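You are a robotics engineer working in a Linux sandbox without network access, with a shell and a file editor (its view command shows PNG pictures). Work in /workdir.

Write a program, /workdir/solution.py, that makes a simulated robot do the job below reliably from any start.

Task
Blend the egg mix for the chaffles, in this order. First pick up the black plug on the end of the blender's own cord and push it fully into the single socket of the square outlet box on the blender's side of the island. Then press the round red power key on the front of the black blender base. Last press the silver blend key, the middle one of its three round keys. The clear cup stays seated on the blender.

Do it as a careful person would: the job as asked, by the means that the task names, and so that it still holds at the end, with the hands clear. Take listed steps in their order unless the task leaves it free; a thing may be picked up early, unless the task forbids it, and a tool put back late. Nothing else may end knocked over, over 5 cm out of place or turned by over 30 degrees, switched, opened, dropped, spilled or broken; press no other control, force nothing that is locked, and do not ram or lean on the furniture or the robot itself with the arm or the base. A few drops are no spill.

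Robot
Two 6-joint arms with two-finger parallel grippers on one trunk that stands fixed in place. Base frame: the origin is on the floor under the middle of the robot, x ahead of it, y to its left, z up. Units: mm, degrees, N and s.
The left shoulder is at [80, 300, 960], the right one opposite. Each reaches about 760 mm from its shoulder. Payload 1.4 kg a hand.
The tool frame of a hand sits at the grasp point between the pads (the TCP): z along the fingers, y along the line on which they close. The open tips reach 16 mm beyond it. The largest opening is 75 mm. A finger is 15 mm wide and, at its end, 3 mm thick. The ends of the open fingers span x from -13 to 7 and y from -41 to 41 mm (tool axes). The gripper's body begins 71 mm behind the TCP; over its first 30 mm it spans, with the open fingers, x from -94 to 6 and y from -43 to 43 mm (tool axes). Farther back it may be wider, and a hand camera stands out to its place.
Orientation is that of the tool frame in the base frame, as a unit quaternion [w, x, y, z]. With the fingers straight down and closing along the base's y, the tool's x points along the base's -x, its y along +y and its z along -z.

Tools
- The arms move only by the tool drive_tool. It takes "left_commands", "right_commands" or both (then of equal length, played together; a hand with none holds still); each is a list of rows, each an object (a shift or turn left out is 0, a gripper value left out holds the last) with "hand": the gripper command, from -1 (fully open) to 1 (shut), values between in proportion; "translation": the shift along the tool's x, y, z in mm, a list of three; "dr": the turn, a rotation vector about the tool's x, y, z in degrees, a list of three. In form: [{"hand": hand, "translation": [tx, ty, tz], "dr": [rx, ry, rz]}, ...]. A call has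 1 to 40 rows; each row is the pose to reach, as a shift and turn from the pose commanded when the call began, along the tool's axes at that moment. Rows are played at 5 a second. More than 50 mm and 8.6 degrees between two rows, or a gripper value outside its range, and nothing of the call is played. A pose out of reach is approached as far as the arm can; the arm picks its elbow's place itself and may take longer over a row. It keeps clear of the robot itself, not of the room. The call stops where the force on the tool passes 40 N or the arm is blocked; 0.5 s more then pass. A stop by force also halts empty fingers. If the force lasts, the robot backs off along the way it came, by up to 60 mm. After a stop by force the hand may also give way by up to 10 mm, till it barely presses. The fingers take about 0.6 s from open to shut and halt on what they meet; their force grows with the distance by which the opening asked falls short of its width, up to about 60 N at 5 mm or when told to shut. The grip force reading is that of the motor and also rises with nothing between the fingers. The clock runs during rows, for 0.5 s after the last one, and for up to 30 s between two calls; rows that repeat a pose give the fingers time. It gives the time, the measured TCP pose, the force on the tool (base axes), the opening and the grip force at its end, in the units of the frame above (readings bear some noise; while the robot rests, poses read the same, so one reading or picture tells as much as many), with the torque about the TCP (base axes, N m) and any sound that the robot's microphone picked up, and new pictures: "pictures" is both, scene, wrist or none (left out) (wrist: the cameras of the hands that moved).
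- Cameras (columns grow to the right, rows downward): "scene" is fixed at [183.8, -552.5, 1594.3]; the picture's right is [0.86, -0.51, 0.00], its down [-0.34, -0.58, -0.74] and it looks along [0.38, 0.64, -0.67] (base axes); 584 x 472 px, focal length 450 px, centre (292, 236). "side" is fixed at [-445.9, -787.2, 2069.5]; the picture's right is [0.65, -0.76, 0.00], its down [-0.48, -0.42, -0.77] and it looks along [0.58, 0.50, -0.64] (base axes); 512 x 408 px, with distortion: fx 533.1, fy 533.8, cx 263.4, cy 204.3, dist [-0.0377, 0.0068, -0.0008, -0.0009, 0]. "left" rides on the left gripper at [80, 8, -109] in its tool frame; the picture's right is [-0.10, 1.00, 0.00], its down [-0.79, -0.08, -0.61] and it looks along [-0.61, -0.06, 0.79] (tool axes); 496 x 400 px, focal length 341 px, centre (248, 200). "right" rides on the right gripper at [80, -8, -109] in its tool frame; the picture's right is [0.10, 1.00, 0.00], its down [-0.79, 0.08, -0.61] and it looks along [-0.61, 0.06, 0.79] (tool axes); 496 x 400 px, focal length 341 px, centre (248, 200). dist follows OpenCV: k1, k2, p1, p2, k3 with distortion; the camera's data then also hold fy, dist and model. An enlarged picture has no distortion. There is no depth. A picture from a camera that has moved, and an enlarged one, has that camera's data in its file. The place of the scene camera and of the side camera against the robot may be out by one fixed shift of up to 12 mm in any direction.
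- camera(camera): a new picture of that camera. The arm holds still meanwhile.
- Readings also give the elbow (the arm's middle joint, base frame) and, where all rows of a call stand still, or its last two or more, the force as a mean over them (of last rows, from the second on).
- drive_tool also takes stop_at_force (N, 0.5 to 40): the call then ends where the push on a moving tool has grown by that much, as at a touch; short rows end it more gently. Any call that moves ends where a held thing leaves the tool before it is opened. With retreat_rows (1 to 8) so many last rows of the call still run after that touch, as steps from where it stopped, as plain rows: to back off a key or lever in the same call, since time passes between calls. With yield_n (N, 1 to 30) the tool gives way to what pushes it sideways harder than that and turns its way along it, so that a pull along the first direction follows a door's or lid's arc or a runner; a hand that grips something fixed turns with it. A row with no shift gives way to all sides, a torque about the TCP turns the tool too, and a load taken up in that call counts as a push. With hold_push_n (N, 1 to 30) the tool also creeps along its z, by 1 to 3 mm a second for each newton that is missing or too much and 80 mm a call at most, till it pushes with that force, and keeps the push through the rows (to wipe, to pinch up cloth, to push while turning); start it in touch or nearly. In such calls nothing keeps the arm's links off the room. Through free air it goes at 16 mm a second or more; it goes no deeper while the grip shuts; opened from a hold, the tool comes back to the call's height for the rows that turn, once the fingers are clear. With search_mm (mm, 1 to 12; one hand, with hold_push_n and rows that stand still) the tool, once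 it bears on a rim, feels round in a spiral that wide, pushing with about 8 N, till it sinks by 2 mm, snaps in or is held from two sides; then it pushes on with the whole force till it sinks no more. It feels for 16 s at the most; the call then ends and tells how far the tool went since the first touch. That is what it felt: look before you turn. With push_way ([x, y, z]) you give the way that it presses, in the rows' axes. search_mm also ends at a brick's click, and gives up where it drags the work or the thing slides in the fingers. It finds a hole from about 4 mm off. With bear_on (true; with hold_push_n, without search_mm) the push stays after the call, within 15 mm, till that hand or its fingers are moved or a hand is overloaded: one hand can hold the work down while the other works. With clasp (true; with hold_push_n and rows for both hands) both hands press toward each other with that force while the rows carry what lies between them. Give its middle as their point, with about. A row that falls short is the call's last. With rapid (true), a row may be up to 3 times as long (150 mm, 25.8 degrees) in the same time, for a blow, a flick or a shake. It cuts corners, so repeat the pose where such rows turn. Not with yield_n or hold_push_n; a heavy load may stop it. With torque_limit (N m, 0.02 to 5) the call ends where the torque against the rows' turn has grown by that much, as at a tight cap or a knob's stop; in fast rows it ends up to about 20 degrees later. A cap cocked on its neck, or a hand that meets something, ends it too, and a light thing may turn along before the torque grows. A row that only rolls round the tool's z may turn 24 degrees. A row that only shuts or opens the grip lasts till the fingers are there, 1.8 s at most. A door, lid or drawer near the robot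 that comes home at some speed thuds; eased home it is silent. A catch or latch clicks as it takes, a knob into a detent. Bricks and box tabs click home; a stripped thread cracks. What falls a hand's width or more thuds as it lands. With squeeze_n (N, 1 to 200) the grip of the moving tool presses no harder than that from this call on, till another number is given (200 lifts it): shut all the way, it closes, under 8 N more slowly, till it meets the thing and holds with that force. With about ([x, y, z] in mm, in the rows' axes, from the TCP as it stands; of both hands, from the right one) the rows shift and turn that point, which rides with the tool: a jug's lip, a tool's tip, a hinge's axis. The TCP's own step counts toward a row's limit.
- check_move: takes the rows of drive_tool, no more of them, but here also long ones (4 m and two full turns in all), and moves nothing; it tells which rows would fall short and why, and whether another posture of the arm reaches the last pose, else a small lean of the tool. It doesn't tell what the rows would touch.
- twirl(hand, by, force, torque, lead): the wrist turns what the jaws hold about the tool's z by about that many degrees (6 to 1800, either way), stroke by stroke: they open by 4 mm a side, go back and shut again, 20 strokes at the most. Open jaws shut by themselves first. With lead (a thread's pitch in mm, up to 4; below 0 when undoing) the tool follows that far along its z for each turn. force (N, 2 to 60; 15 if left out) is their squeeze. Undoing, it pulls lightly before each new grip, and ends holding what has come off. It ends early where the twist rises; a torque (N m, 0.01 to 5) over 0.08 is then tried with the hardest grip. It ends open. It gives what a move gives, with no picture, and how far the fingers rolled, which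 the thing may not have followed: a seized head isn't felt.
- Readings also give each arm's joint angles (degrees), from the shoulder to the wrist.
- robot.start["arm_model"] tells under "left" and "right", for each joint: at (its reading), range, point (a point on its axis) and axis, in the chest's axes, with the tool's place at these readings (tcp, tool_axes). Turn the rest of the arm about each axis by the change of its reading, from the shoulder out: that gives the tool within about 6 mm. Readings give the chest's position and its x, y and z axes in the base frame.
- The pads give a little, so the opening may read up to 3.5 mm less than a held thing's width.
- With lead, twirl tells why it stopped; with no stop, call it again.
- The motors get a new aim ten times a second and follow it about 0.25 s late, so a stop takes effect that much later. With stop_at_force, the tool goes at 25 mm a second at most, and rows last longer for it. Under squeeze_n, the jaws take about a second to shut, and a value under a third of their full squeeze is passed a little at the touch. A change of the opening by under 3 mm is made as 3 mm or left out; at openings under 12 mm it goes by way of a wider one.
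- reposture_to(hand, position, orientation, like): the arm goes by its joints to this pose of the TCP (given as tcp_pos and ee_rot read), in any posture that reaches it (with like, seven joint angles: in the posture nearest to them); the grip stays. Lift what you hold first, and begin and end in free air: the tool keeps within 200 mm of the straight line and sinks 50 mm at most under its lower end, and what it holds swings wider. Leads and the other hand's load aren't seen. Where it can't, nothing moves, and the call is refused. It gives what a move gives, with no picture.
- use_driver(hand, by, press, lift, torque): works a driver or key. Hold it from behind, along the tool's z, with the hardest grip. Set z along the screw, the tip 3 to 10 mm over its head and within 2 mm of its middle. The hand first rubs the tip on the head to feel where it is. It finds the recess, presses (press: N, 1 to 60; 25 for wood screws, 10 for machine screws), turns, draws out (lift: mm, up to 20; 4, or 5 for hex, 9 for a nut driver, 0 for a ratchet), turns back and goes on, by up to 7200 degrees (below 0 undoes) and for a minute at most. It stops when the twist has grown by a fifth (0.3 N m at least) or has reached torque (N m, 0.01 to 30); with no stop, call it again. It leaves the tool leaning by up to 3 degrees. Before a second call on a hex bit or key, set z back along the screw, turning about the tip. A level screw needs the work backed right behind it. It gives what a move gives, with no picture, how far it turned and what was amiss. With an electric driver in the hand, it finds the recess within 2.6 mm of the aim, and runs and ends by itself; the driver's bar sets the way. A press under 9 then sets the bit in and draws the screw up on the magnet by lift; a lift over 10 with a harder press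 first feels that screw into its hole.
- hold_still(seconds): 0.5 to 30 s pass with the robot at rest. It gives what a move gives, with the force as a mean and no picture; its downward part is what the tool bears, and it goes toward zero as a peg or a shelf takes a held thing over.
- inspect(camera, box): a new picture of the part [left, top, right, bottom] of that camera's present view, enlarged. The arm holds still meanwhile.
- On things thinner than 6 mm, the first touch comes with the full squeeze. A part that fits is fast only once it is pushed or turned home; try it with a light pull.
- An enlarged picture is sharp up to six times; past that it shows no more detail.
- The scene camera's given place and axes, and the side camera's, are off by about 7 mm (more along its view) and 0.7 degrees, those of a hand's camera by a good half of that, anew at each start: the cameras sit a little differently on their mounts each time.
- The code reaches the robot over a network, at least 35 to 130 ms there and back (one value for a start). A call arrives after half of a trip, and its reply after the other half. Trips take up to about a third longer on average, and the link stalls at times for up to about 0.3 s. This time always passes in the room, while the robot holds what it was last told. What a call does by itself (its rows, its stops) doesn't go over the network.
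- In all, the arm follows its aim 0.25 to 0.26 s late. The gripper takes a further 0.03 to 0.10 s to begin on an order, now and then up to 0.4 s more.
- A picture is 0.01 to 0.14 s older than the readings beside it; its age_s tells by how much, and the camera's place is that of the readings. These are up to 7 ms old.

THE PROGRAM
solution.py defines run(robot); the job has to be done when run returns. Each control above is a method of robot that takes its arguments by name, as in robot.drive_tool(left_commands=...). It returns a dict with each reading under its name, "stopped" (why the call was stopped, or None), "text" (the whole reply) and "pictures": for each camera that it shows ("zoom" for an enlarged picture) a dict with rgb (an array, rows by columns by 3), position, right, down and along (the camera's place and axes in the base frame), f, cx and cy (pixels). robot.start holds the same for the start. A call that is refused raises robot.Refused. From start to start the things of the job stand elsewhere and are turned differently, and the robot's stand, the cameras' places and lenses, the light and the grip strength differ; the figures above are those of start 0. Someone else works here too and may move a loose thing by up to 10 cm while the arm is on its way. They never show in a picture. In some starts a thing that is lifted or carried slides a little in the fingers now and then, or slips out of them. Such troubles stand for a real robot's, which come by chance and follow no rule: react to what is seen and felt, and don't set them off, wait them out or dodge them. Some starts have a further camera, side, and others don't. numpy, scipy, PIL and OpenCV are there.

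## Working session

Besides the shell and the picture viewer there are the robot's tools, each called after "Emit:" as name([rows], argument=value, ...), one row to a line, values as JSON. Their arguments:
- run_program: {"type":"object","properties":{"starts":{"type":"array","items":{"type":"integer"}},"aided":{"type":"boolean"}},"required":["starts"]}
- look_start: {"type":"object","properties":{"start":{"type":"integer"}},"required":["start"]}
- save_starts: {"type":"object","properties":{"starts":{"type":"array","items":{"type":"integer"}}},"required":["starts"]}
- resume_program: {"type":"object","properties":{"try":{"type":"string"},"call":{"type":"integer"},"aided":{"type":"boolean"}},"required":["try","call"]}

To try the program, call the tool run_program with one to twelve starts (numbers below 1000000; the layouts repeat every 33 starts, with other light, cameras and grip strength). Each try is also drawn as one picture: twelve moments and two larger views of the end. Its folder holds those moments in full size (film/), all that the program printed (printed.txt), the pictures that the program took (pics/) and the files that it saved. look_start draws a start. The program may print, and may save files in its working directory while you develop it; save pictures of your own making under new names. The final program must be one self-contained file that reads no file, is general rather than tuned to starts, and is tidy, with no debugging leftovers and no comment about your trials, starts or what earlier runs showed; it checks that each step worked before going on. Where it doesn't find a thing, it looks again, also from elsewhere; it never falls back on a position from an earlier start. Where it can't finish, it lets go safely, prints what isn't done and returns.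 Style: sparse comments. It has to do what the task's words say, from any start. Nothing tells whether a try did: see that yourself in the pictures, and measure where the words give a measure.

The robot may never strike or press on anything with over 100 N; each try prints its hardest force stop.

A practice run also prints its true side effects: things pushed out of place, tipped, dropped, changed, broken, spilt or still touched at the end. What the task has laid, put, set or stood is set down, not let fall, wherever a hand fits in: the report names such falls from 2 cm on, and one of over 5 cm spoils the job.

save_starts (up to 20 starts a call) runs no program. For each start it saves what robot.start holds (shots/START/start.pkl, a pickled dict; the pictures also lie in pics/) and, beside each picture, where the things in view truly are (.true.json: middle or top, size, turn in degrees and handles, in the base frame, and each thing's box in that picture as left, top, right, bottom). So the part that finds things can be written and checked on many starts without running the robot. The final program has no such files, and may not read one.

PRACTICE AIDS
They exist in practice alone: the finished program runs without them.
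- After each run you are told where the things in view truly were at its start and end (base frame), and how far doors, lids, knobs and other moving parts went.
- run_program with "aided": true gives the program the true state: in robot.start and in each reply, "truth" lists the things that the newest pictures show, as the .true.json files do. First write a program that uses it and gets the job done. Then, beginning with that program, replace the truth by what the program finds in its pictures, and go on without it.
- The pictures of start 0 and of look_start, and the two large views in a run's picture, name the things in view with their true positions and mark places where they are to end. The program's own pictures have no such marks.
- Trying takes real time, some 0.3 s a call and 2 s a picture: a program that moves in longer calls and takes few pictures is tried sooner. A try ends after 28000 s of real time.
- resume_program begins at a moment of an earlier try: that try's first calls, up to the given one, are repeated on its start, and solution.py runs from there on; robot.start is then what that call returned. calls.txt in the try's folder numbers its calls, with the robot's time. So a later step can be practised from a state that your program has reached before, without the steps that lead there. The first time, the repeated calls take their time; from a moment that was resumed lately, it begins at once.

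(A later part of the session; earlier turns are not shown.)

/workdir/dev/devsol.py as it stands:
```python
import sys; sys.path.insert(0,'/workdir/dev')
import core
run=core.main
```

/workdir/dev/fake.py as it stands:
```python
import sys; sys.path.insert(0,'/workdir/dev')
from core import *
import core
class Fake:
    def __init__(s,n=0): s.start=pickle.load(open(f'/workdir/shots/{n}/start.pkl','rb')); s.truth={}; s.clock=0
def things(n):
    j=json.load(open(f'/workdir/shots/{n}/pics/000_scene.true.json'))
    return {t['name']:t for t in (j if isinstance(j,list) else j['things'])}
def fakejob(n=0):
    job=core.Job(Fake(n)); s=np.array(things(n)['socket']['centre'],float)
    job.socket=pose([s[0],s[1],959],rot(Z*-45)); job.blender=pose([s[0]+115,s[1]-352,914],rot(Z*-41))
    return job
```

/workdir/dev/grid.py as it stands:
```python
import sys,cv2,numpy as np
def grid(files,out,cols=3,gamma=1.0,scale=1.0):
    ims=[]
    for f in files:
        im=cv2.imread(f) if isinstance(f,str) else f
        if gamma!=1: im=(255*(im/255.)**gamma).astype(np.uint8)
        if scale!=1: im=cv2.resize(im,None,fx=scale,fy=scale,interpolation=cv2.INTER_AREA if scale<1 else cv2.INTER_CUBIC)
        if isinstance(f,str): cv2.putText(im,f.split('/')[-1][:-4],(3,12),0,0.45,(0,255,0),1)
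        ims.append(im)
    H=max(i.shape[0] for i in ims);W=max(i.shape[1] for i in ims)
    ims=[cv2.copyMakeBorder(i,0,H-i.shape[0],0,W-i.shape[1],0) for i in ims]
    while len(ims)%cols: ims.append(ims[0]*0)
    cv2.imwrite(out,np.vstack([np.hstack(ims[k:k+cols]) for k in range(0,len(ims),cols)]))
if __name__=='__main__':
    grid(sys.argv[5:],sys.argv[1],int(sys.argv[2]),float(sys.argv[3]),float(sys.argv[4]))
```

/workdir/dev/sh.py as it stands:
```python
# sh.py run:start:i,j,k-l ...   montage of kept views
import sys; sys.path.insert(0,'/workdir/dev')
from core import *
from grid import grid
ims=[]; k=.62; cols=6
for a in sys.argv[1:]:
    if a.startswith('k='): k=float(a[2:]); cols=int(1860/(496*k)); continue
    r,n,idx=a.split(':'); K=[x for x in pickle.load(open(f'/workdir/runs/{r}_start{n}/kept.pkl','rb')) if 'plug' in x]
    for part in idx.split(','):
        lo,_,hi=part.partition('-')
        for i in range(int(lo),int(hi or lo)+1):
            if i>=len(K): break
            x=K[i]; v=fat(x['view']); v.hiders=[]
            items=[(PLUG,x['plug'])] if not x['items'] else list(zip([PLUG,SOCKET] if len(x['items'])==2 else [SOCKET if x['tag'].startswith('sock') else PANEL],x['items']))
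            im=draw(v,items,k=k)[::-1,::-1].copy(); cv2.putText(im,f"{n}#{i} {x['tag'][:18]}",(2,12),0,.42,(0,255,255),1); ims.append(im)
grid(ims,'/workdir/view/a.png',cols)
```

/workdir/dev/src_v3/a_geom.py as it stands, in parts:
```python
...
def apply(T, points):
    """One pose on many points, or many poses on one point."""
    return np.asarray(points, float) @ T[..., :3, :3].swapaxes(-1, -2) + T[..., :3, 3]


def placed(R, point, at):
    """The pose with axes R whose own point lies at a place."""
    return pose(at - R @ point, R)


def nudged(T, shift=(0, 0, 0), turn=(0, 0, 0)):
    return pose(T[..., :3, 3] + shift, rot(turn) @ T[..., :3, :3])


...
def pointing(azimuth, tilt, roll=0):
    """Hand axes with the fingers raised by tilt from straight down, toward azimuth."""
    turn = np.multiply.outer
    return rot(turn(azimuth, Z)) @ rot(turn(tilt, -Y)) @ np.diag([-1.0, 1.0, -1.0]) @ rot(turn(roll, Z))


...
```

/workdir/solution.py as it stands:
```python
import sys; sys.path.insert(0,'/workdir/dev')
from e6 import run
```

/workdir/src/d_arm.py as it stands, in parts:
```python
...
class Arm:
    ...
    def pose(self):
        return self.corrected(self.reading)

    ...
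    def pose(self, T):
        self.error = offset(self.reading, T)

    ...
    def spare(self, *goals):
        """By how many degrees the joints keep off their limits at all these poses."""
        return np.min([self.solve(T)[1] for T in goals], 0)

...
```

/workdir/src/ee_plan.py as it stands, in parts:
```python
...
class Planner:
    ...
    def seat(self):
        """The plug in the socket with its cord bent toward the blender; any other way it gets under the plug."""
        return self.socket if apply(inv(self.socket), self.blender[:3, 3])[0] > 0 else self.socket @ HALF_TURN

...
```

View /workdir/view/a.png

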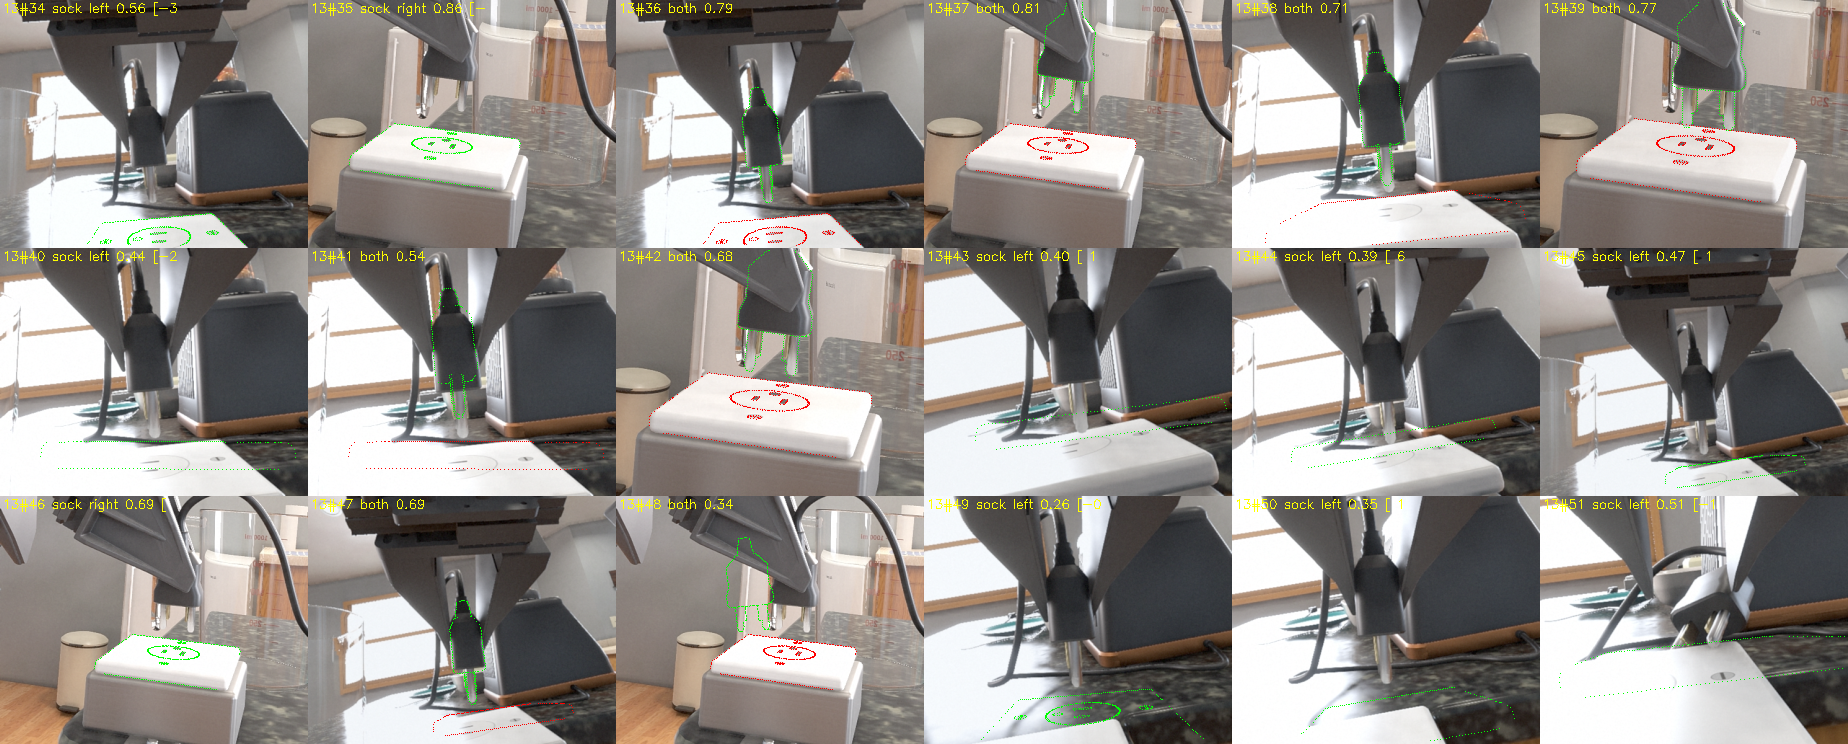

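```bash
cd /workdir/dev; cat > t23.py <<'EOF'
from fake import *
job=fakejob(0)
S=sorted({tuple(things(n)['socket']['centre'][:2]) for n in range(33) if n!=22}); print(S)
for az in (0,90):
  for sl in (36,40,44,48,52,58,64):
    g=placed(pointing(az,sl),PAD,WAIST); out=[]
    for s in S:
        job.socket=pose([*s,959],rot(Z*-45)); job.blender=pose([s[0]+115,s[1]-352,914],rot(Z*-41))
        out.append(int(job.left.spare(job.seat@g,nudged(job.seat,Z*45)@g)))
    print(az,sl,out,'cam',apply(g,job.left.mount[:3,3]).round())
EOF
python t23.py; cd ..; for f in runs/02[567]*/dbg.txt; do echo "$(echo $f | cut -d/ -f2) $(grep -B200 -m1 ' sock ' $f | grep held | tail -1 | awk '{print $(NF-5),$(NF-6)}' | tr -d '[]' ) L: $(grep 'sock left' $f | sed -E 's/.*sock left ([0-9.]+).*/\1/' | head -8 | tr '\n' ' ') R: $(grep 'sock right' $f | sed -E 's/.*sock right ([0-9.]+).*/\1/' | head -3| tr '\n' ' ') n=$(grep -c ' both 0' $f) e=$(grep -c entered $f)"; done | grep -v "e=0"
```

```text
calib left 0.94 [-1.6  1.4 -2.6  0.   0.1 -0. ]
calib right 0.96 [-0.4  0.6 -3.6  0.   0.1 -0. ]
[(554.0, 278.0), (554.0, 349.0), (589.0, 243.0), (589.0, 313.0), (589.0, 384.0), (624.0, 278.0), (624.0, 349.0), (660.0, 313.0)]
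0 36 [14, 4, -100, -100, -100, -100, -100, -100] cam [-135.    7.   70.]
0 40 [21, 11, 15, 4, -100, -100, -100, -100] cam [-138.    7.   61.]
0 44 [27, 18, 25, 16, -100, -100, -100, -100] cam [-141.    7.   51.]
0 48 [34, 24, 33, 24, 7, 13, -100, -100] cam [-143.    7.   41.]
0 52 [40, 30, 41, 32, 17, 28, 0, -100] cam [-144.    7.   31.]
0 58 [40, 34, 44, 37, 29, 41, 28, 4] cam [-145.    7.   16.]
0 64 [35, 29, 40, 33, 27, 37, 31, 30] cam [-143.    7.    1.]
90 36 [8, 16, -100, -100, -100, -100, -100, -100] cam [  -7. -135.   70.]
90 40 [15, 23, -100, 10, 17, -100, -100, -100] cam [  -7. -138.   61.]
90 44 [22, 30, 5, 20, 27, -100, -100, -100] cam [  -7. -141.   51.]
90 48 [28, 37, 16, 28, 35, -100, 19, -100] cam [  -7. -143.   41.]
90 52 [34, 44, 24, 35, 43, 18, 32, -100] cam [  -7. -144.   31.]
90 58 [36, 43, 34, 40, 46, 35, 43, 17] cam [  -7. -145.   16.]
90 64 [31, 38, 29, 35, 43, 33, 39, 35] cam [  -7. -143.    1.]
025_start0 58.73 20.5 L: 0.75 0.58 0.69  R: 0.91 0.95 0.88  n=6 e=1
025_start12 -0.1 57.98 L: 0.81 0.65  R: 0.86 0.78  n=8 e=1
025_start18  59.24 L: 0.83 0.72  R: 0.25 0.82  n=7 e=1
025_start28 -1. 57.0 L: 0.69 0.72 0.69  R:  n=4 e=1
025_start6 -0.1 59.23 L: 0.67 0.77  R: 0.85 0.82  n=18 e=1
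026_start0 59.25 19.4 L: 0.76 0.65  R: 0.90 0.78  n=6 e=1
026_start13 -0.1 60.94 L: 0.56 0.34 0.65  R: 0.83 0.80  n=10 e=1
026_start15 -1. 58.11 L: 0.86 0.67  R:  n=4 e=1
026_start17 59.73 19.3 L: 0.83 0.76 0.67  R: 0.81 0.82 0.74  n=20 e=2
026_start18  60.12 L: 0.88 0.83 0.67  R: 0.83 0.88 0.62  n=6 e=1
026_start2 -0.1 57.16 L: 0.50 0.54  R: 0.85 0.87  n=6 e=1
026_start20 59.29 17.7 L: 0.61 0.74 0.69  R: 0.87 0.80 0.91  n=8 e=1
027_start1 59.08 16.7 L: 0.79 0.64  R: 0.91 0.86  n=6 e=1
027_start12 58.68 19.8 L: 0.88 0.85 0.70  R: 0.91 0.95 0.88  n=6 e=1
027_start13 -0.1 62.28 L: 0.56 0.44 0.40 0.39 0.47 0.26 0.35 0.51  R: 0.86 0.69 0.86  n=14 e=3
027_start17 61.99  L: 0.47 0.49 0.73 0.80  R:  n=5 e=1
027_start18 57.9 18.9 L: 0.85 0.68  R: 0.84 0.77  n=8 e=1
027_start20 -0.1 58.34 L: 0.63 0.65  R: 0.80 0.85  n=8 e=1
027_start23 61.82 18.8 L: 0.86 0.81 0.76  R: 0.87 0.94 0.87  n=6 e=1
027_start28 -1. 58.14 L: 0.64 0.75  R:  n=4 e=1
027_start31 60.86 17.2 L: 0.79 0.72  R: 0.93 0.85  n=6 e=1
027_start4 -0.1 63.04 L: 0.72 0.74  R: 0.89 0.83  n=8 e=1
027_start8  57.95 L: 0.93 0.72 0.81 0.70  R: 0.24 0.24 0.27  n=18 e=3
027_start9 61.25 19.3 L: 0.71 0.86 0.77  R: 0.86 0.90 0.82  n=18 e=2
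```

```bash
cd /workdir; for s in 8 17; do grep -E "sock|both|entered|pushed" runs/027_start$s/dbg.txt | sed 's/  */ /g' | cut -c1-130 | head -14; done; cd dev; python sh.py k=.62 027:8:19-24 027:17:21-32
```

```text
socket 0.97 0.97 [592.4 312.5 961.8] [ 0.6 -0.7 -44.6]
101s #20 sock left 0.93 [-1.6 2.2 -1.3 -0.2 0.1 -0.4] 
101s #21 sock right 0.24 [-4.2 -9.5 21.3 4.7 2.3 -0.2] 
101s #22 both 0.78 rel [ 0.6 -0.9 44.7] yaw -1.9 lean [1.8 0.2] | true [ 0.7 -0.7 44.5] 134.0 1
105s #23 sock right 0.24 [-2.6 -9.6 8.7 3.8 2.4 1. ] 
105s #24 both 0.80 rel [-0.8 -1.9 44.2] yaw 0.8 lean [-3.1 -0.5] | true [-1.4 -1.4 44.5] 136.0 3
108s #25 sock right 0.27 [ 1.2 8.9 3.5 0.1 -2.7 0.1] 
108s #26 both 0.77 rel [-0.8 0.2 23.6] yaw -0.3 lean [ 2.8 -1. ] | true [ 0. 0. 23.5] 135.0 1
111s #27 sock right 0.26 [ 2.6 11.5 2.4 0.4 -2.6 0.6] 
111s #28 both 0.81 rel [ 0.4 0.2 22.6] yaw 0.7 lean [0.1 0.1] | true [ 0.7 0.7 22.5] 135.0 3
116s entered rel [ 4.2 2.3 17.8] yaw -0.1 lean [-2. -0.6] | true [ 2.8 2.8 19.5] 135.0 5
117s #29 sock left 0.72 [-0. -2.2 0.2 0. 0. -0.1] 
117s #30 sock right 0.85 [23.3 21.1 6.1 3.5 1.8 -3.7] 
117s #31 both 0.78 rel [ 0.4 -0.5 25.3] yaw 1.5 lean [-3.2 1.1] | true [-0.7 0.7 24.5] 135.0 4
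socket 0.95 0.95 [623. 348.3 951.8] [ -0.4 1.1 -45.1]
102s #21 sock left 0.47 [ 4.7 5.4 0.9 0.7 -0.2 -0.2] 
102s #22 both 0.79 rel [-2.2 -5.2 37.7] yaw 1.0 lean [-0.9 -1.8] | true [-1.4 -1.4 36.5] 137.0 3
105s #23 both 0.82 rel [ 0.7 0.7 38.8] yaw -0.1 lean [ 0. -1.4] | true [ 1.4 0. 38.5] 137.0 2
108s #24 both 0.85 rel [ 2. 0.9 27.6] yaw 1.4 lean [-0.9 -0.3] | true [ 2.8 1.4 26.5] 137.0 1
111s #25 sock left 0.49 [-1.3 -1.2 0.3 -0.2 0.1 0.7] 
111s #26 both 0.83 rel [-0.4 2.7 21.5] yaw -1.6 lean [ 0.2 -0.1] | true [ 0.7 2.1 21.5] 135.0 1
114s #27 both 0.84 rel [-0. -0.8 23.2] yaw -0.3 lean [0.1 0.1] | true [ 0. -1.4 23.5] 136.0 0
118s entered rel [ 1.1 0.6 11.2] yaw -0.7 lean [ 1. -0.] | true [ 1.4 0. 12.5] 136.0 1
123s #28 sock left 0.73 [ 3.2 1.1 -1.8 -1.4 -0.1 -4. ] 
123s #29 both out 0.82 6.8 rel [-0.7 -0.8 6.8] yaw -0.6 lean [ 0.7 -1.4] | true [0.7 0.7 5.5] 135.0 1
pushed 29 6.75
132s #30 sock left 0.80 [-1.9 -3. -0.5 -1.5 0. 0.1] 
132s #31 both out 0.77 -0.6 rel [-0.6 0. 6.4] yaw 1.0 lean [ 1.5 -0.2] | true [0. 0. 0.5] 135.0 0
```

View /workdir/view/a.png

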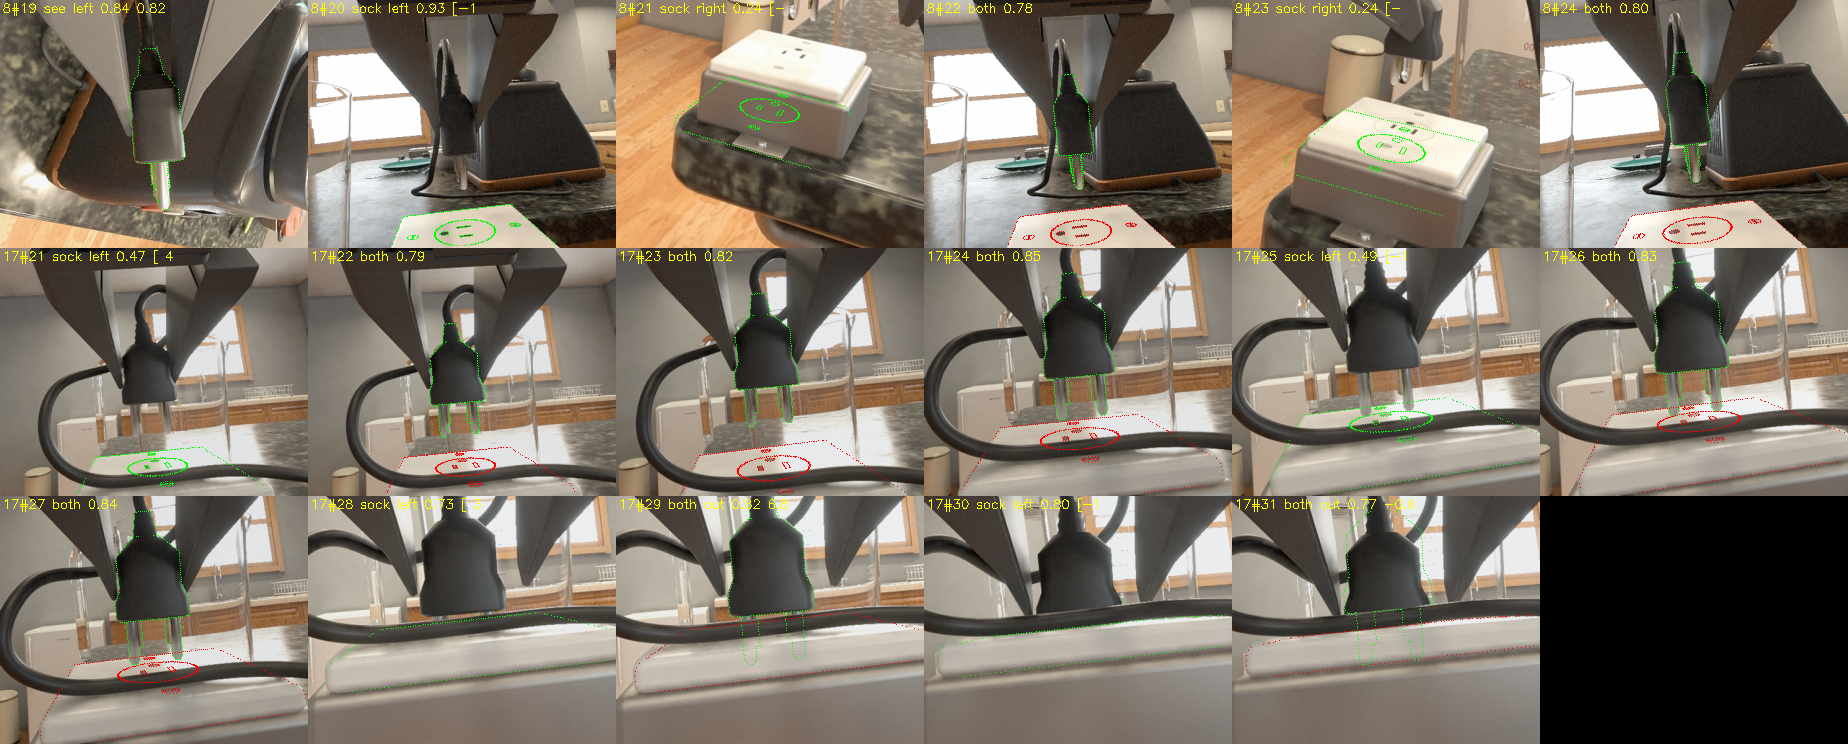

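```bash
cd /workdir; cp dev/devsol.py solution.py; wc -l src/*.py; cat src/f_job.py
```

```text
   81 src/a_geom.py
  122 src/b_shape.py
  275 src/c_view.py
   80 src/cc_things.py
  209 src/d_arm.py
  132 src/e_find.py
  209 src/ee_plan.py
  497 src/f_job.py
 1605 total
# ----------------------------------------------------------------- the job

HIGH = WORKTOP + 165


class Job(Planner):
    def __init__(self, robot):
        super().__init__(Arm(robot, 'left'), Arm(robot, 'right'))
        self.robot = robot  #DBG
        self.panel = self.last_seen = self.errors = None
        self.misses = 0

    def other(self, arm):
        return self.right if arm is self.left else self.left

    # Getting about

    def travel(self, arm, goal, **options):
        """Go to a pose by a way above the things on the worktop."""
        ways = [goal]
        if norm((goal - arm.pose)[:2, 3]) > 40:
            ways[:0] = [arm.raised(T, HIGH) for T in (arm.pose, goal) if T[2, 3] < HIGH - 20]
        arm.move(*ways, step=45, turn=8, **options)

    def go_look(self, arm, at, azimuth, dip, distance):
        for T in arm.lookouts(at, azimuth, dip, distance):
            if T[2, 3] > HIGH - 40 and self.clearance(T) > 45:
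                self.travel(arm, T, grip=OPEN)
                return True
        return False

    def park(self, arm):
        side = np.sign(arm.points[0, 1])
        self.travel(arm, pose([380, side * 290, HIGH + 20], pointing(0, 35)))

    # Finding

    def survey(self):
        for arm in (self.left, self.right):
            x, y, _ = arm.pose[:3, 3]
            arm.move(pose([min(x - 20, 350), y, HIGH], pointing(0, 25)), step=45, grip=OPEN)
            arm.calibrated = arm.calibrated or arm.calibrate(arm.look())
        for y, azimuth in ((310, 0), (420, 15), (200, -15), (310, -25)):
            if self.socket is None and self.go_look(self.left, np.array([600, y, WORKTOP + PLATE_HEIGHT]), azimuth, 38, 340):
                self.socket = find_socket(self.left)
        if self.socket is None:
            raise Failed('the socket was not found')
        self.find_blender()
        self.errors = self.left.error, self.right.error
        tr('survey', self)  #DBG

    def find_blender(self):
        lookouts = [([650, y, WORKTOP + KEY_HEIGHT], azimuth) for y, azimuth in ((-110, 32), (-30, 45), (-200, 15), (-110, 50))]
        if self.panel is not None:
            lookouts.insert(0, (self.panel[:3, 3], heading(-self.panel[:3, 2]) - 10))
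        for at, azimuth in lookouts:
            panel = find_panel(self.right) if self.go_look(self.right, np.array(at), azimuth, 18, 330) else None
            if panel is not None:
                self.panel = panel
                self.blender = pose([*panel[:2, 3], WORKTOP], rot(Z * heading(panel[:3, 0]))) @ pose(Y * BASE_BEHIND_KEYS)
                return
        raise Failed('the keys of the blender were not found')

    def search(self, at, ways):
        """Look for the plug near a place with both hands' cameras; gives (score, its pose for the left hand, its cord)."""
        ahead = heading(self.blender[:3, 0])
        arms = [arm for arm, (turn, dip) in zip((self.left, self.right), ways) if self.go_look(arm, at, ahead + turn, dip, 340)]
        guesses = [guess for arm in arms for guess in plug_guesses(arm.zoom(at, 235), at, self.blender)]
        best = 0.0, None, None
        for score, guess in distinct(guesses, 35, 3):
            if score > 0.5 and best[0] < 1.2:
                views = [arm.zoom(apply(guess, PLUG.middle) + Z * 22, 175) for arm in arms]
                matches, plugs = match_plug(views, guess)
                cord, evidence = trace_cord(views, plugs)
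                total = np.mean(matches) + evidence[:12].mean() - 0.15 * (len(views) < 2)
                for v, T, m in zip(views, plugs, matches): tr(f'guess {score:.2f} {m:.2f} {total:.2f} x{cord[4, 0]:.0f}', self, T, v if total > 0.9 else None, pts=apply(T, cord))  #DBG
                if total > best[0]:
                    turn = HALF_TURN if cord[4, 0] < 0 else np.eye(4)
                    sure = np.argmax(np.cumsum(evidence - 0.27)) + 1
                    clearest = 0 if matches[0] > 0.62 else np.argmax(matches)
                    best = total, plugs[clearest] @ turn, apply(turn, cord[:sure])
        return best

    def find_plug(self):
        """Search the worktop beside the blender from one pair of lookouts after another."""
        beside, behind, before = apply(self.blender, [(-165, -10, 25), (-190, 140, 25), (-150, -120, 25)])
        usual, other, steep = ((15, 38), (92, 32)), ((-20, 30), (70, 42)), ((50, 38), (100, 40))
        searches = [(beside, usual), (beside, other), (behind, usual), (before, other), (beside, steep)]
        if self.last_seen is not None:
            searches.insert(0, (np.r_[self.last_seen[:2], beside[2]], usual))
        best = 0.0, None, None
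        for at, ways in searches:
            best = max(best, self.search(at, ways), key=lambda b: b[0])
            if best[0] > 1.08:
                break
        self.park(self.right)
        if best[0] < 0.95:
            raise Failed('the plug was not found')
        _, plug, self.cord = best
        # A cord that comes back round the plug shows which way it is twisted.
        wrap = np.unwrap([0, *heading(self.cord[4:])], period=360)[-1]
        self.spin = self.spun(plug, Rotation.from_rotvec(-Z * np.clip(wrap, -140, 140), degrees=True).as_quat())
        return plug

    def fit_plug(self, arm, plug, span, trust, judge):
        """Fit the plug near a pose in a new picture; the other hand's fingers help if they hold it."""
        view = arm.zoom(apply(plug, PLUG.middle), 100 + span)
        other = self.other(arm)
        if other.held is None:
            found = follow(view, PLUG, plug, span, trust, judge=judge)
        else:
            fingers = [apply(inv(other.held), piece) for piece in finger_shape(other.width).pieces[::2]]
            hand = follow(view, Shape(PLUG.pieces + fingers, step=1.0), plug, span, trust)[1] @ inv(other.held)
            view.hiders.append((finger_shape(other.width, 1.5), hand))
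            found = follow(view, PLUG, hand @ other.held, 4, trust)
            if found[0] < 0.8:
                swings = placed(rot(np.outer(range(-32, 33, 8), Y)), PAD, PAD)
                found = max(found, locate(view, PLUG, hand @ swings @ other.held, 8, trust), key=lambda f: f[0])
            if found[0] > 0.8:
                other.held = inv(hand) @ found[1]
        tr(f'see {arm.side} {quality(view, PLUG, found[1]):.2f} {likeness(view, PLUG, found[1]):.2f} off {offset(plug, found[1])}', self, found[1], view)  #DBG
        return found

    def see_plug(self, arm, plug, span, resting):
        """Find the plug near where it is expected; gives (score, pose)."""
        judge, good, least = (likeness, 0.55, 0.42) if resting else (quality, 0.75, 0.62)
        score, seen = self.fit_plug(arm, plug, span, (8, 5), judge)
        if score < good:
            wider = self.fit_plug(arm, plug, 2.2 * span, (12, 10), judge)
            score, seen = wider if wider[0] > score + 0.05 else (score, seen)
        if score < least:
            raise Missed('the plug went out of sight')
        self.last_seen, self.spin = seen[:3, 3], self.spun(seen, self.spin)
        return score, seen

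    # Holding the plug

    def close_in(self, arm, plug, grasp):
        """Bring the open fingers round the plug, looking again at each stage, and grip it."""
        resting = self.other(arm).held is None
        for span, back, leeway in ((25, 38, 1), (10, 14, 1), (6, 0, 1), (5, 0, 1), (5, 0, 1.3), (5, 0, 1.8)):
            score, plug = self.see_plug(arm, plug, span, resting)
            if resting and back:
                lift = pose(Z * np.clip(WORKTOP - apply(plug, PLUG.corners)[:, 2].min(), -12, 12) * (score > 0.55))
                plug, arm.pose = lift @ plug, lift @ arm.pose
                grasp = self.grasp(plug, arm.pose)
                facing = (plug @ grasp)[:3, :3]
            goal = plug @ grasp
            if resting:
                # A plug that leans away from a touch is not chased round.
                goal = placed(facing, PAD, apply(goal, PAD))
                if not back and (gap(goal, plug @ grasp)[1] > 25 or gap(goal, arm.pose)[0] > 28):
                    raise Missed('the plug gives way before the fingers')
                leeway += 0 if self.seatable(inv(grasp), self.spin) else 0.6
            elif arm.spare(goal) < -3 or self.clearance(goal, 48) < 18 or gap(goal, arm.pose)[1] > 28:
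                raise Missed('the plug is held out of reach')
            miss = apply(inv(arm.pose) @ goal, PAD) - PAD
            dbg('   miss', miss)  #DBG
            if (abs(miss) < leeway * np.array([2.5, 3.5, 2.5])).all():
                break
            arm.settle(backed(goal, back), 1.5 + back / 5, step=15, grip=opening(gape(grasp)))
        else:
            raise Missed('the plug gives way before the fingers')
        arm.grip(SHUT)
        tr(f'shut {arm.width}', self)  #DBG
        if abs(arm.width + 0.8 - girth(grasp)) > (5 if girth(grasp) < 15 else 2.2):
            raise Missed('the fingers did not close squarely on the plug')
        held = inv(goal) @ plug
        across = held[:3, np.argmax(abs(held[1, :2]))] if girth(grasp) > 15 else Y
        square = rot(np.degrees(np.cross(across, Y * np.sign(across[1]))))
        arm.held = placed(square @ held[:3, :3], apply(grasp, PAD), PAD)

    def check_grip(self, arm):
        if arm.width < min(12, girth(inv(arm.held)) - 6):
            arm.held = None
            raise Missed('the plug slipped out of the fingers')

    def check_hold(self, arm):
        """See how the plug sits in the fingers now, unless the camera has it end on."""
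        self.check_grip(arm)
        for span, trust in ((7, (5, 8)), (20, (10, 15))) if arm.sight(inv(arm.held)) > 0.45 else ():
            score, plug = self.fit_plug(arm, arm.pose @ arm.held, span, trust, quality)
            slide = apply(inv(arm.pose) @ plug @ inv(arm.held), PAD) - PAD
            if score > 0.68 and abs(slide[1]) < 7 and norm(slide) < 22:
                arm.held = inv(arm.pose) @ plug
                dbg('   held', apply(inv(arm.held), PAD), slant(arm.held), arm.held[1, :3], 'twist', twist(self.spun(plug, self.spin)))  #DBG
                break
        plug = arm.pose @ arm.held
        self.last_seen, self.spin = plug[:3, 3], self.spun(plug, self.spin)

    def let_go(self, arm, back=75):
        arm.grip(opening(np.clip(arm.width + 24, 44, 75)))
        arm.held = None
        arm.move(backed(arm.pose, back), step=15)

    def put_down(self, arm):
        goal = self.laying(arm)
        self.travel(arm, nudged(goal, Z * 40))
        arm.settle(goal, 3, step=10)
        self.let_go(arm)
        self.park(arm)

    def pick(self):
        left = self.left
        left.error, self.right.error = self.errors
        plug = self.find_plug()
        grasp = self.grasp(plug)
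        self.travel(left, first_look(plug, plug @ grasp))
        self.close_in(left, plug, grasp)
        left.settle(left.raised(left.pose, left.pose[2, 3] + 65), 8, step=15)
        self.check_hold(left)

    def give(self):
        """Have the right hand take the plug by its pins, so that the left one can take a better hold."""
        left, right = self.left, self.right
        plans = self.giving(left.held)
        if not plans:
            self.spin = -self.spin
            plans = self.giving(left.held)
        if not plans:
            self.put_down(left)
            raise Missed('the plug cannot be handed over')
        plug, pins = plans[self.misses // 2 % len(plans)]
        dbg('  give L', desc(plug @ inv(left.held)), 'R', desc(plug @ pins), 'cord', plug[:3, 2], 'hook', plug[:3, 0], 'pad', apply(pins, PAD)[2], len(plans))  #DBG
        goal = plug @ inv(left.held)
        left.move(left.raised(left.pose, HIGH - 20), goal, step=25)
        left.settle(goal, 5)
        self.check_hold(left)
        plug = left.pose @ left.held
        self.travel(right, backed(plug @ pins @ STAND_OFF, 70), grip=OPEN)
        right.move(plug @ pins @ STAND_OFF)
        self.close_in(right, plug, pins)
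        right.pose = nudged(right.pose, (left.pose @ left.held - right.pose @ right.held)[:3, 3])
        self.let_go(left, 120)
        self.check_hold(right)

    def take(self):
        """Take the plug back from the right hand."""
        left, right = self.left, self.right
        meetings, pins = self.meeting_poses(), inv(right.held)
        plan = self.taking(*meetings, pins, self.spin) or self.taking(*meetings, pins, -self.spin)
        if plan is None:
            self.put_down(right)
            raise Missed('the plug cannot be taken back')
        _, plug, grasp = plan
        dbg('  take L', desc(plug @ grasp), 'R', desc(plug @ inv(right.held)), 'cord', plug[:3, 2], 'hook', plug[:3, 0], apply(inv(self.blender), plug[:3, 3]).round(), girth(grasp))  #DBG
        right.settle(plug @ pins, 5, step=25)
        self.check_hold(right)
        plug = right.pose @ right.held
        left.move(backed(plug @ grasp @ STAND_OFF, 50), plug @ grasp @ STAND_OFF, grip=OPEN)
        self.close_in(left, plug, grasp)
        self.let_go(right, 120)
        self.park(right)
        self.check_hold(left)

    # Plugging in

    def view_socket(self, arm, plug, span):
        """A picture of the plug at the socket, its camera's pose corrected by the socket; None if that isn't seen."""
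        view = arm.zoom((self.socket[:3, 3] + plug[:3, 3]) / 2, 75 + 2 * span + plug[2, 3] - self.socket[2, 3])
        if arm is self.right:
            view.hiders += self.left.hiders(2.5)
        view.hiders.append((PLUG, plug))
        score, seen = follow(view, SOCKET, self.socket, span, (6, 2), 0.65)
        view.hiders.pop()
        tr(f'sock {arm.side} {score:.2f} {offset(self.socket, seen)}', self, None, view, [(SOCKET, seen)]) if span > 6 or score < 0.5 else 0  #DBG
        if score < (0.28 if gap(seen, self.socket)[0] < 7 else 0.45):
            return None
        view.shift(self.socket @ inv(seen))
        return view

    def see_over_socket(self, arms, span=6):
        """Find the held plug against the socket; gives whether both were seen."""
        left = self.left
        self.check_grip(left)
        views = []
        for arm in arms:
            view = self.view_socket(arm, left.pose @ left.held, span)
            if view is not None:
                arm.pose = view.frame @ inv(arm.mount)
                views.append(view)
            if not views:
                return False
        score, plug = follow(views[0], PLUG, left.pose @ left.held, 5, (3, 4), 0.6)
        if len(views) > 1:
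            views[1].hiders = self.right.hiders() + left.hiders(2.5)
            side_score, side = follow(views[1], PLUG, plug, 6, (3, 3), 0.65)
            if side_score > 0.45:
                plug = fit(views, PLUG, plug, (4, 4), [(0.2, 0.3)] * 2, [plug, side], (0.7, 0.4, 0.2))[0]
        for v in views: tr(f'both {quality(v, PLUG, plug):.2f}', self, plug, v, [(PLUG, plug), (SOCKET, self.socket)])  #DBG
        if score > 0.4:
            left.held, self.last_seen = inv(left.pose) @ plug, plug[:3, 3]
        return score > 0.4

    def creep(self, aim):
        """Come to a command with every joint turning one way, so that friction acts alike each time."""
        arm = self.left
        joints = arm.solve(aim)[0] + np.outer((1, 1, 0.75, 0.5, 0.25, 0.1, 0, 0), [2, -2.5, -2.5, 3, 3, 3])
        arm.play(list(arm.forward(joints)[0]))

    def carry(self):
        """Bring the plug over the socket; gives the hands whose cameras see it.

        It goes high, which draws the cord onto the worktop and leaves it trailing behind the plug.
        """
        left = self.left
        seated = self.seat @ inv(left.held)
        halfway = nudged(seated, self.blender[:3, :3] @ [120, -50, 0])
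        left.move(left.raised(left.pose, WORKTOP + 215), left.raised(halfway, WORKTOP + 225),
                  left.raised(seated, WORKTOP + 180), nudged(seated, Z * 70), step=30)
        over = nudged(seated, Z * 38)
        left.settle(over, 6)
        side = heading(over[:3, 2]) + 105
        if side < 90 and self.go_look(self.right, self.seat[:3, 3] + Z * 20, side, 22, 370):
            return [left, self.right]
        return [left]

    def line_up(self, arms, seat):
        """Bring the pins just over the slots."""
        left = self.left
        if not self.see_over_socket(arms, 16):
            left.move(nudged(left.pose, Z * (32 - (left.pose @ left.held - seat)[2, 3])))
            if not self.see_over_socket(arms, 32):
                raise Missed('the plug cannot be seen over the socket')
        for height, gain in ((32, 1), (23, 1), (23, 1), (23, 0.8), (23, 0.7), (23, 0.6), (23, 0.6), (23, 0.6)):
            plug, goal = left.pose @ left.held, nudged(seat, Z * height)
            miss = apply(plug, PIN_TIPS) - apply(goal, PIN_TIPS)
            if height < 30 and norm(miss[:2]) < 1.1 and abs(miss[2]) < 3.5 and gap(plug, goal)[1] < 2:
                return
            change = offset(plug, goal) * gain
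            self.creep(nudged(plug, change[:3], change[3:]) @ inv(plug) @ left.command)
            self.see_over_socket(arms)

    def push(self, start, depths, forces):
        """Push the plug down from a command, by these depths and with these forces."""
        left = self.left
        tips = apply(start @ left.held, PIN_TIPS)
        left.play([left.pushing(nudged(start, -Z * d), -Z * f, tips - Z * d) for d, f in np.broadcast(depths, forces)])

    def enter(self, arms):
        """Slip the pins into the slots under a light push; gives the command for the plug's full depth."""
        left = self.left
        sight = level(heading(left.pose[:3, 2]))
        for along in (0, 0, 2, -2, 4, -4):
            self.line_up(arms, nudged(self.seat, sight * along))
            start, height = left.command, (left.pose @ left.held - self.seat)[2, 3]
            self.push(start, [1, 3, 5, 6.5, 8, 9, 10, 11.5, 13, 14, 15, 14, 14], [0, 0, 0, 0, 0, 1, 2, 3, 5, 6, 7, 2, 2])
            tr('entered', self, left.pose @ left.held)  #DBG
            if (left.pose @ left.held - self.seat)[2, 3] < 14:
                return nudged(start, -Z * (height - 2))
            left.play(between(left.command, nudged(start, Z * 8), 10, 3))
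        raise Missed('the pins did not find the slots')

    def standing_out(self, arms):
        """How far the plug, with its pins in the slots, stands out of the socket; nan if it isn't seen well."""
        best = 0.5, np.nan
        for view in filter(None, (self.view_socket(arm, nudged(self.seat, Z * 3), 8) for arm in arms)):
            view.hiders.append((SOCKET, self.socket))
            for up in (0, 3, 6, 10):
                plug = fit([view], PLUG, nudged(self.seat, Z * up), (0.4, 0.4, 3, 1, 1, 1), blur=(1, 0.6, 0.3))[0]
                best = max(best, (quality(view, PLUG, plug), (plug - self.seat)[2, 3]))
            tr(f'both out {best[0]:.2f} {best[1]:.1f}', self, plug, view, [(PLUG, plug), (SOCKET, self.socket)])  #DBG
        return best[1]

    def insert(self):
        left = self.left
        arms = self.carry()
        home = self.enter(arms)
        left.heard = ''
        for force in (29, 32, 35, 37):
            self.push(home, 0, np.r_[np.linspace(4, force, 12), force, np.linspace(force, 1, 10), 1])
            # Let go between pushes, so that a plug held askew can right itself in the slots.
            left.grip(opening(left.width + 12))
            out = self.standing_out(arms)
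            dbg('pushed', force, left.heard, out)  #DBG
            if out < 0.7 or ('snap' in left.heard and not out > 2.5):
                return self.let_go(left)
            out = 5 if np.isnan(out) else out
            left.settle(nudged(self.seat, Z * out) @ inv(left.held), 1.5)
            left.grip(SHUT)
            self.check_grip(left)
            home = nudged(left.command, -Z * (out - 2))
        left.settle(nudged(left.pose, Z * 45), 8, step=8)
        self.check_hold(left)
        raise Missed('the plug did not go home')

    def plug_in(self):
        left, right = self.left, self.right
        doubtful = False
        for _ in range(14):
            try:
                if right.held is not None:
                    self.take()
                elif left.held is None:
                    self.pick()
                elif doubtful or not self.seatable(left.held, self.spin):
                    self.give()
                else:
                    self.insert()
                    return self.park(left)
                doubtful = False
            except Missed as why:
                dbg('MISSED', why)  #DBG
                self.misses += 1
                doubtful = self.misses % 2 == 0
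                self.clear_hands()
                if self.misses == 7:
                    raise Failed(f'the plug is not in the socket: {why}')
        raise Failed('the plug is not in the socket')

    def clear_hands(self):
        """Draw the empty hands back."""
        for arm in (self.right, self.left):
            if arm.held is None and arm.pose[2, 3] < HIGH:
                self.let_go(arm, 70)
        if self.right.held is None:
            self.park(self.right)

    def give_up(self):
        self.clear_hands()
        for arm in (self.right, self.left):
            if arm.held is not None:
                self.put_down(arm)

    # The keys

    def see_panel(self):
        """Correct the right hand's pose by the keys, and read the display; None if they aren't there."""
        arm = self.right
        for span in (12, 30):
            view = arm.zoom(apply(self.panel, Y * 12), 120 + span)
            score, seen = follow(view, PANEL, self.panel, span, (8, 3))
            tr(f'panel {score:.2f} {offset(self.panel, seen)} {apply(inv(seen) @ arm.pose, FINGERTIP)}', self, None, view if score < 0.7 else None, [(PANEL, seen)])  #DBG
            if score > 0.7:
                arm.pose = self.panel @ inv(seen) @ arm.pose
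                return read_display(view, seen)

    def touching(self, key):
        """The right hand's pose with its tips on a key."""
        turn, tilt = combinations((0, -10, 10, -20, -30), (66, 60, 72, 54))
        hands = placed(pointing(heading(-self.panel[:3, 2]) + turn, tilt), FINGERTIP, apply(self.panel, KEYS[key]))
        spare = self.right.spare(backed(hands, -20), backed(hands, 60))
        return hands[np.argmax(np.minimum(spare, 10) - 0.2 * abs(turn) - 0.2 * abs(tilt - 66))]

    def display(self):
        """Come to rest before the keys and read the display."""
        for _ in range(3):
            rest = backed(self.touching('power'), 75)
            if gap(self.right.pose, rest)[0] > 12:
                self.right.move(rest, grip=SHUT)
            lit = self.see_panel()
            if lit is not None:
                return lit
            self.find_blender()
        raise Failed('the keys went out of sight')

    def tap(self, key, force):
        arm, touch = self.right, self.touching(key)
        arm.move(backed(touch, 30), grip=SHUT)
        for _ in range(4):
            if self.see_panel() is None:
                return
            if norm(apply(inv(backed(touch, 10)) @ arm.pose, FINGERTIP) - FINGERTIP) < 2.5:
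                break
            arm.settle(backed(touch, 10))
        start, way = arm.command, touch[:3, 2]
        bottom = backed(start, (arm.pose - touch)[:3, 3] @ way - 2)
        forces = np.r_[1:force, [force] * 4, force - 2:0:-2]
        push = [arm.pushing(bottom, way * f, apply(touch, FINGERTIP)) for f in forces]
        arm.heard = ''  #DBG
        # A sudden push or release makes the soft arm bounce on the key, which then switches twice.
        arm.play(between(start, bottom, 4, 5) + push + between(bottom, start, 4, 5) + [backed(start, 15), backed(start, 50)])
        tr(f'press {force} {arm.heard}', self)  #DBG

    def press(self, key, wanted):
        """Tap a key, gently at first, till the display shows that it took."""
        self.display()
        for force in (9, 9, 10, 11, 13, 15):
            self.tap(key, force)
            if self.display() == wanted:
                return
        raise Failed(f'the blender did not answer its {key} key')


def run(robot):
    job = Job(robot)
    try:
        job.survey()
        job.plug_in()
        job.find_blender()
        job.press('power', READY)
        job.press('blend', RUNNING)
        job.park(job.right)
    except (Failed, robot.Refused) as why:
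        print('Not done:', why)
        dbg('FAILED', why)  #DBG
        job.give_up()
```

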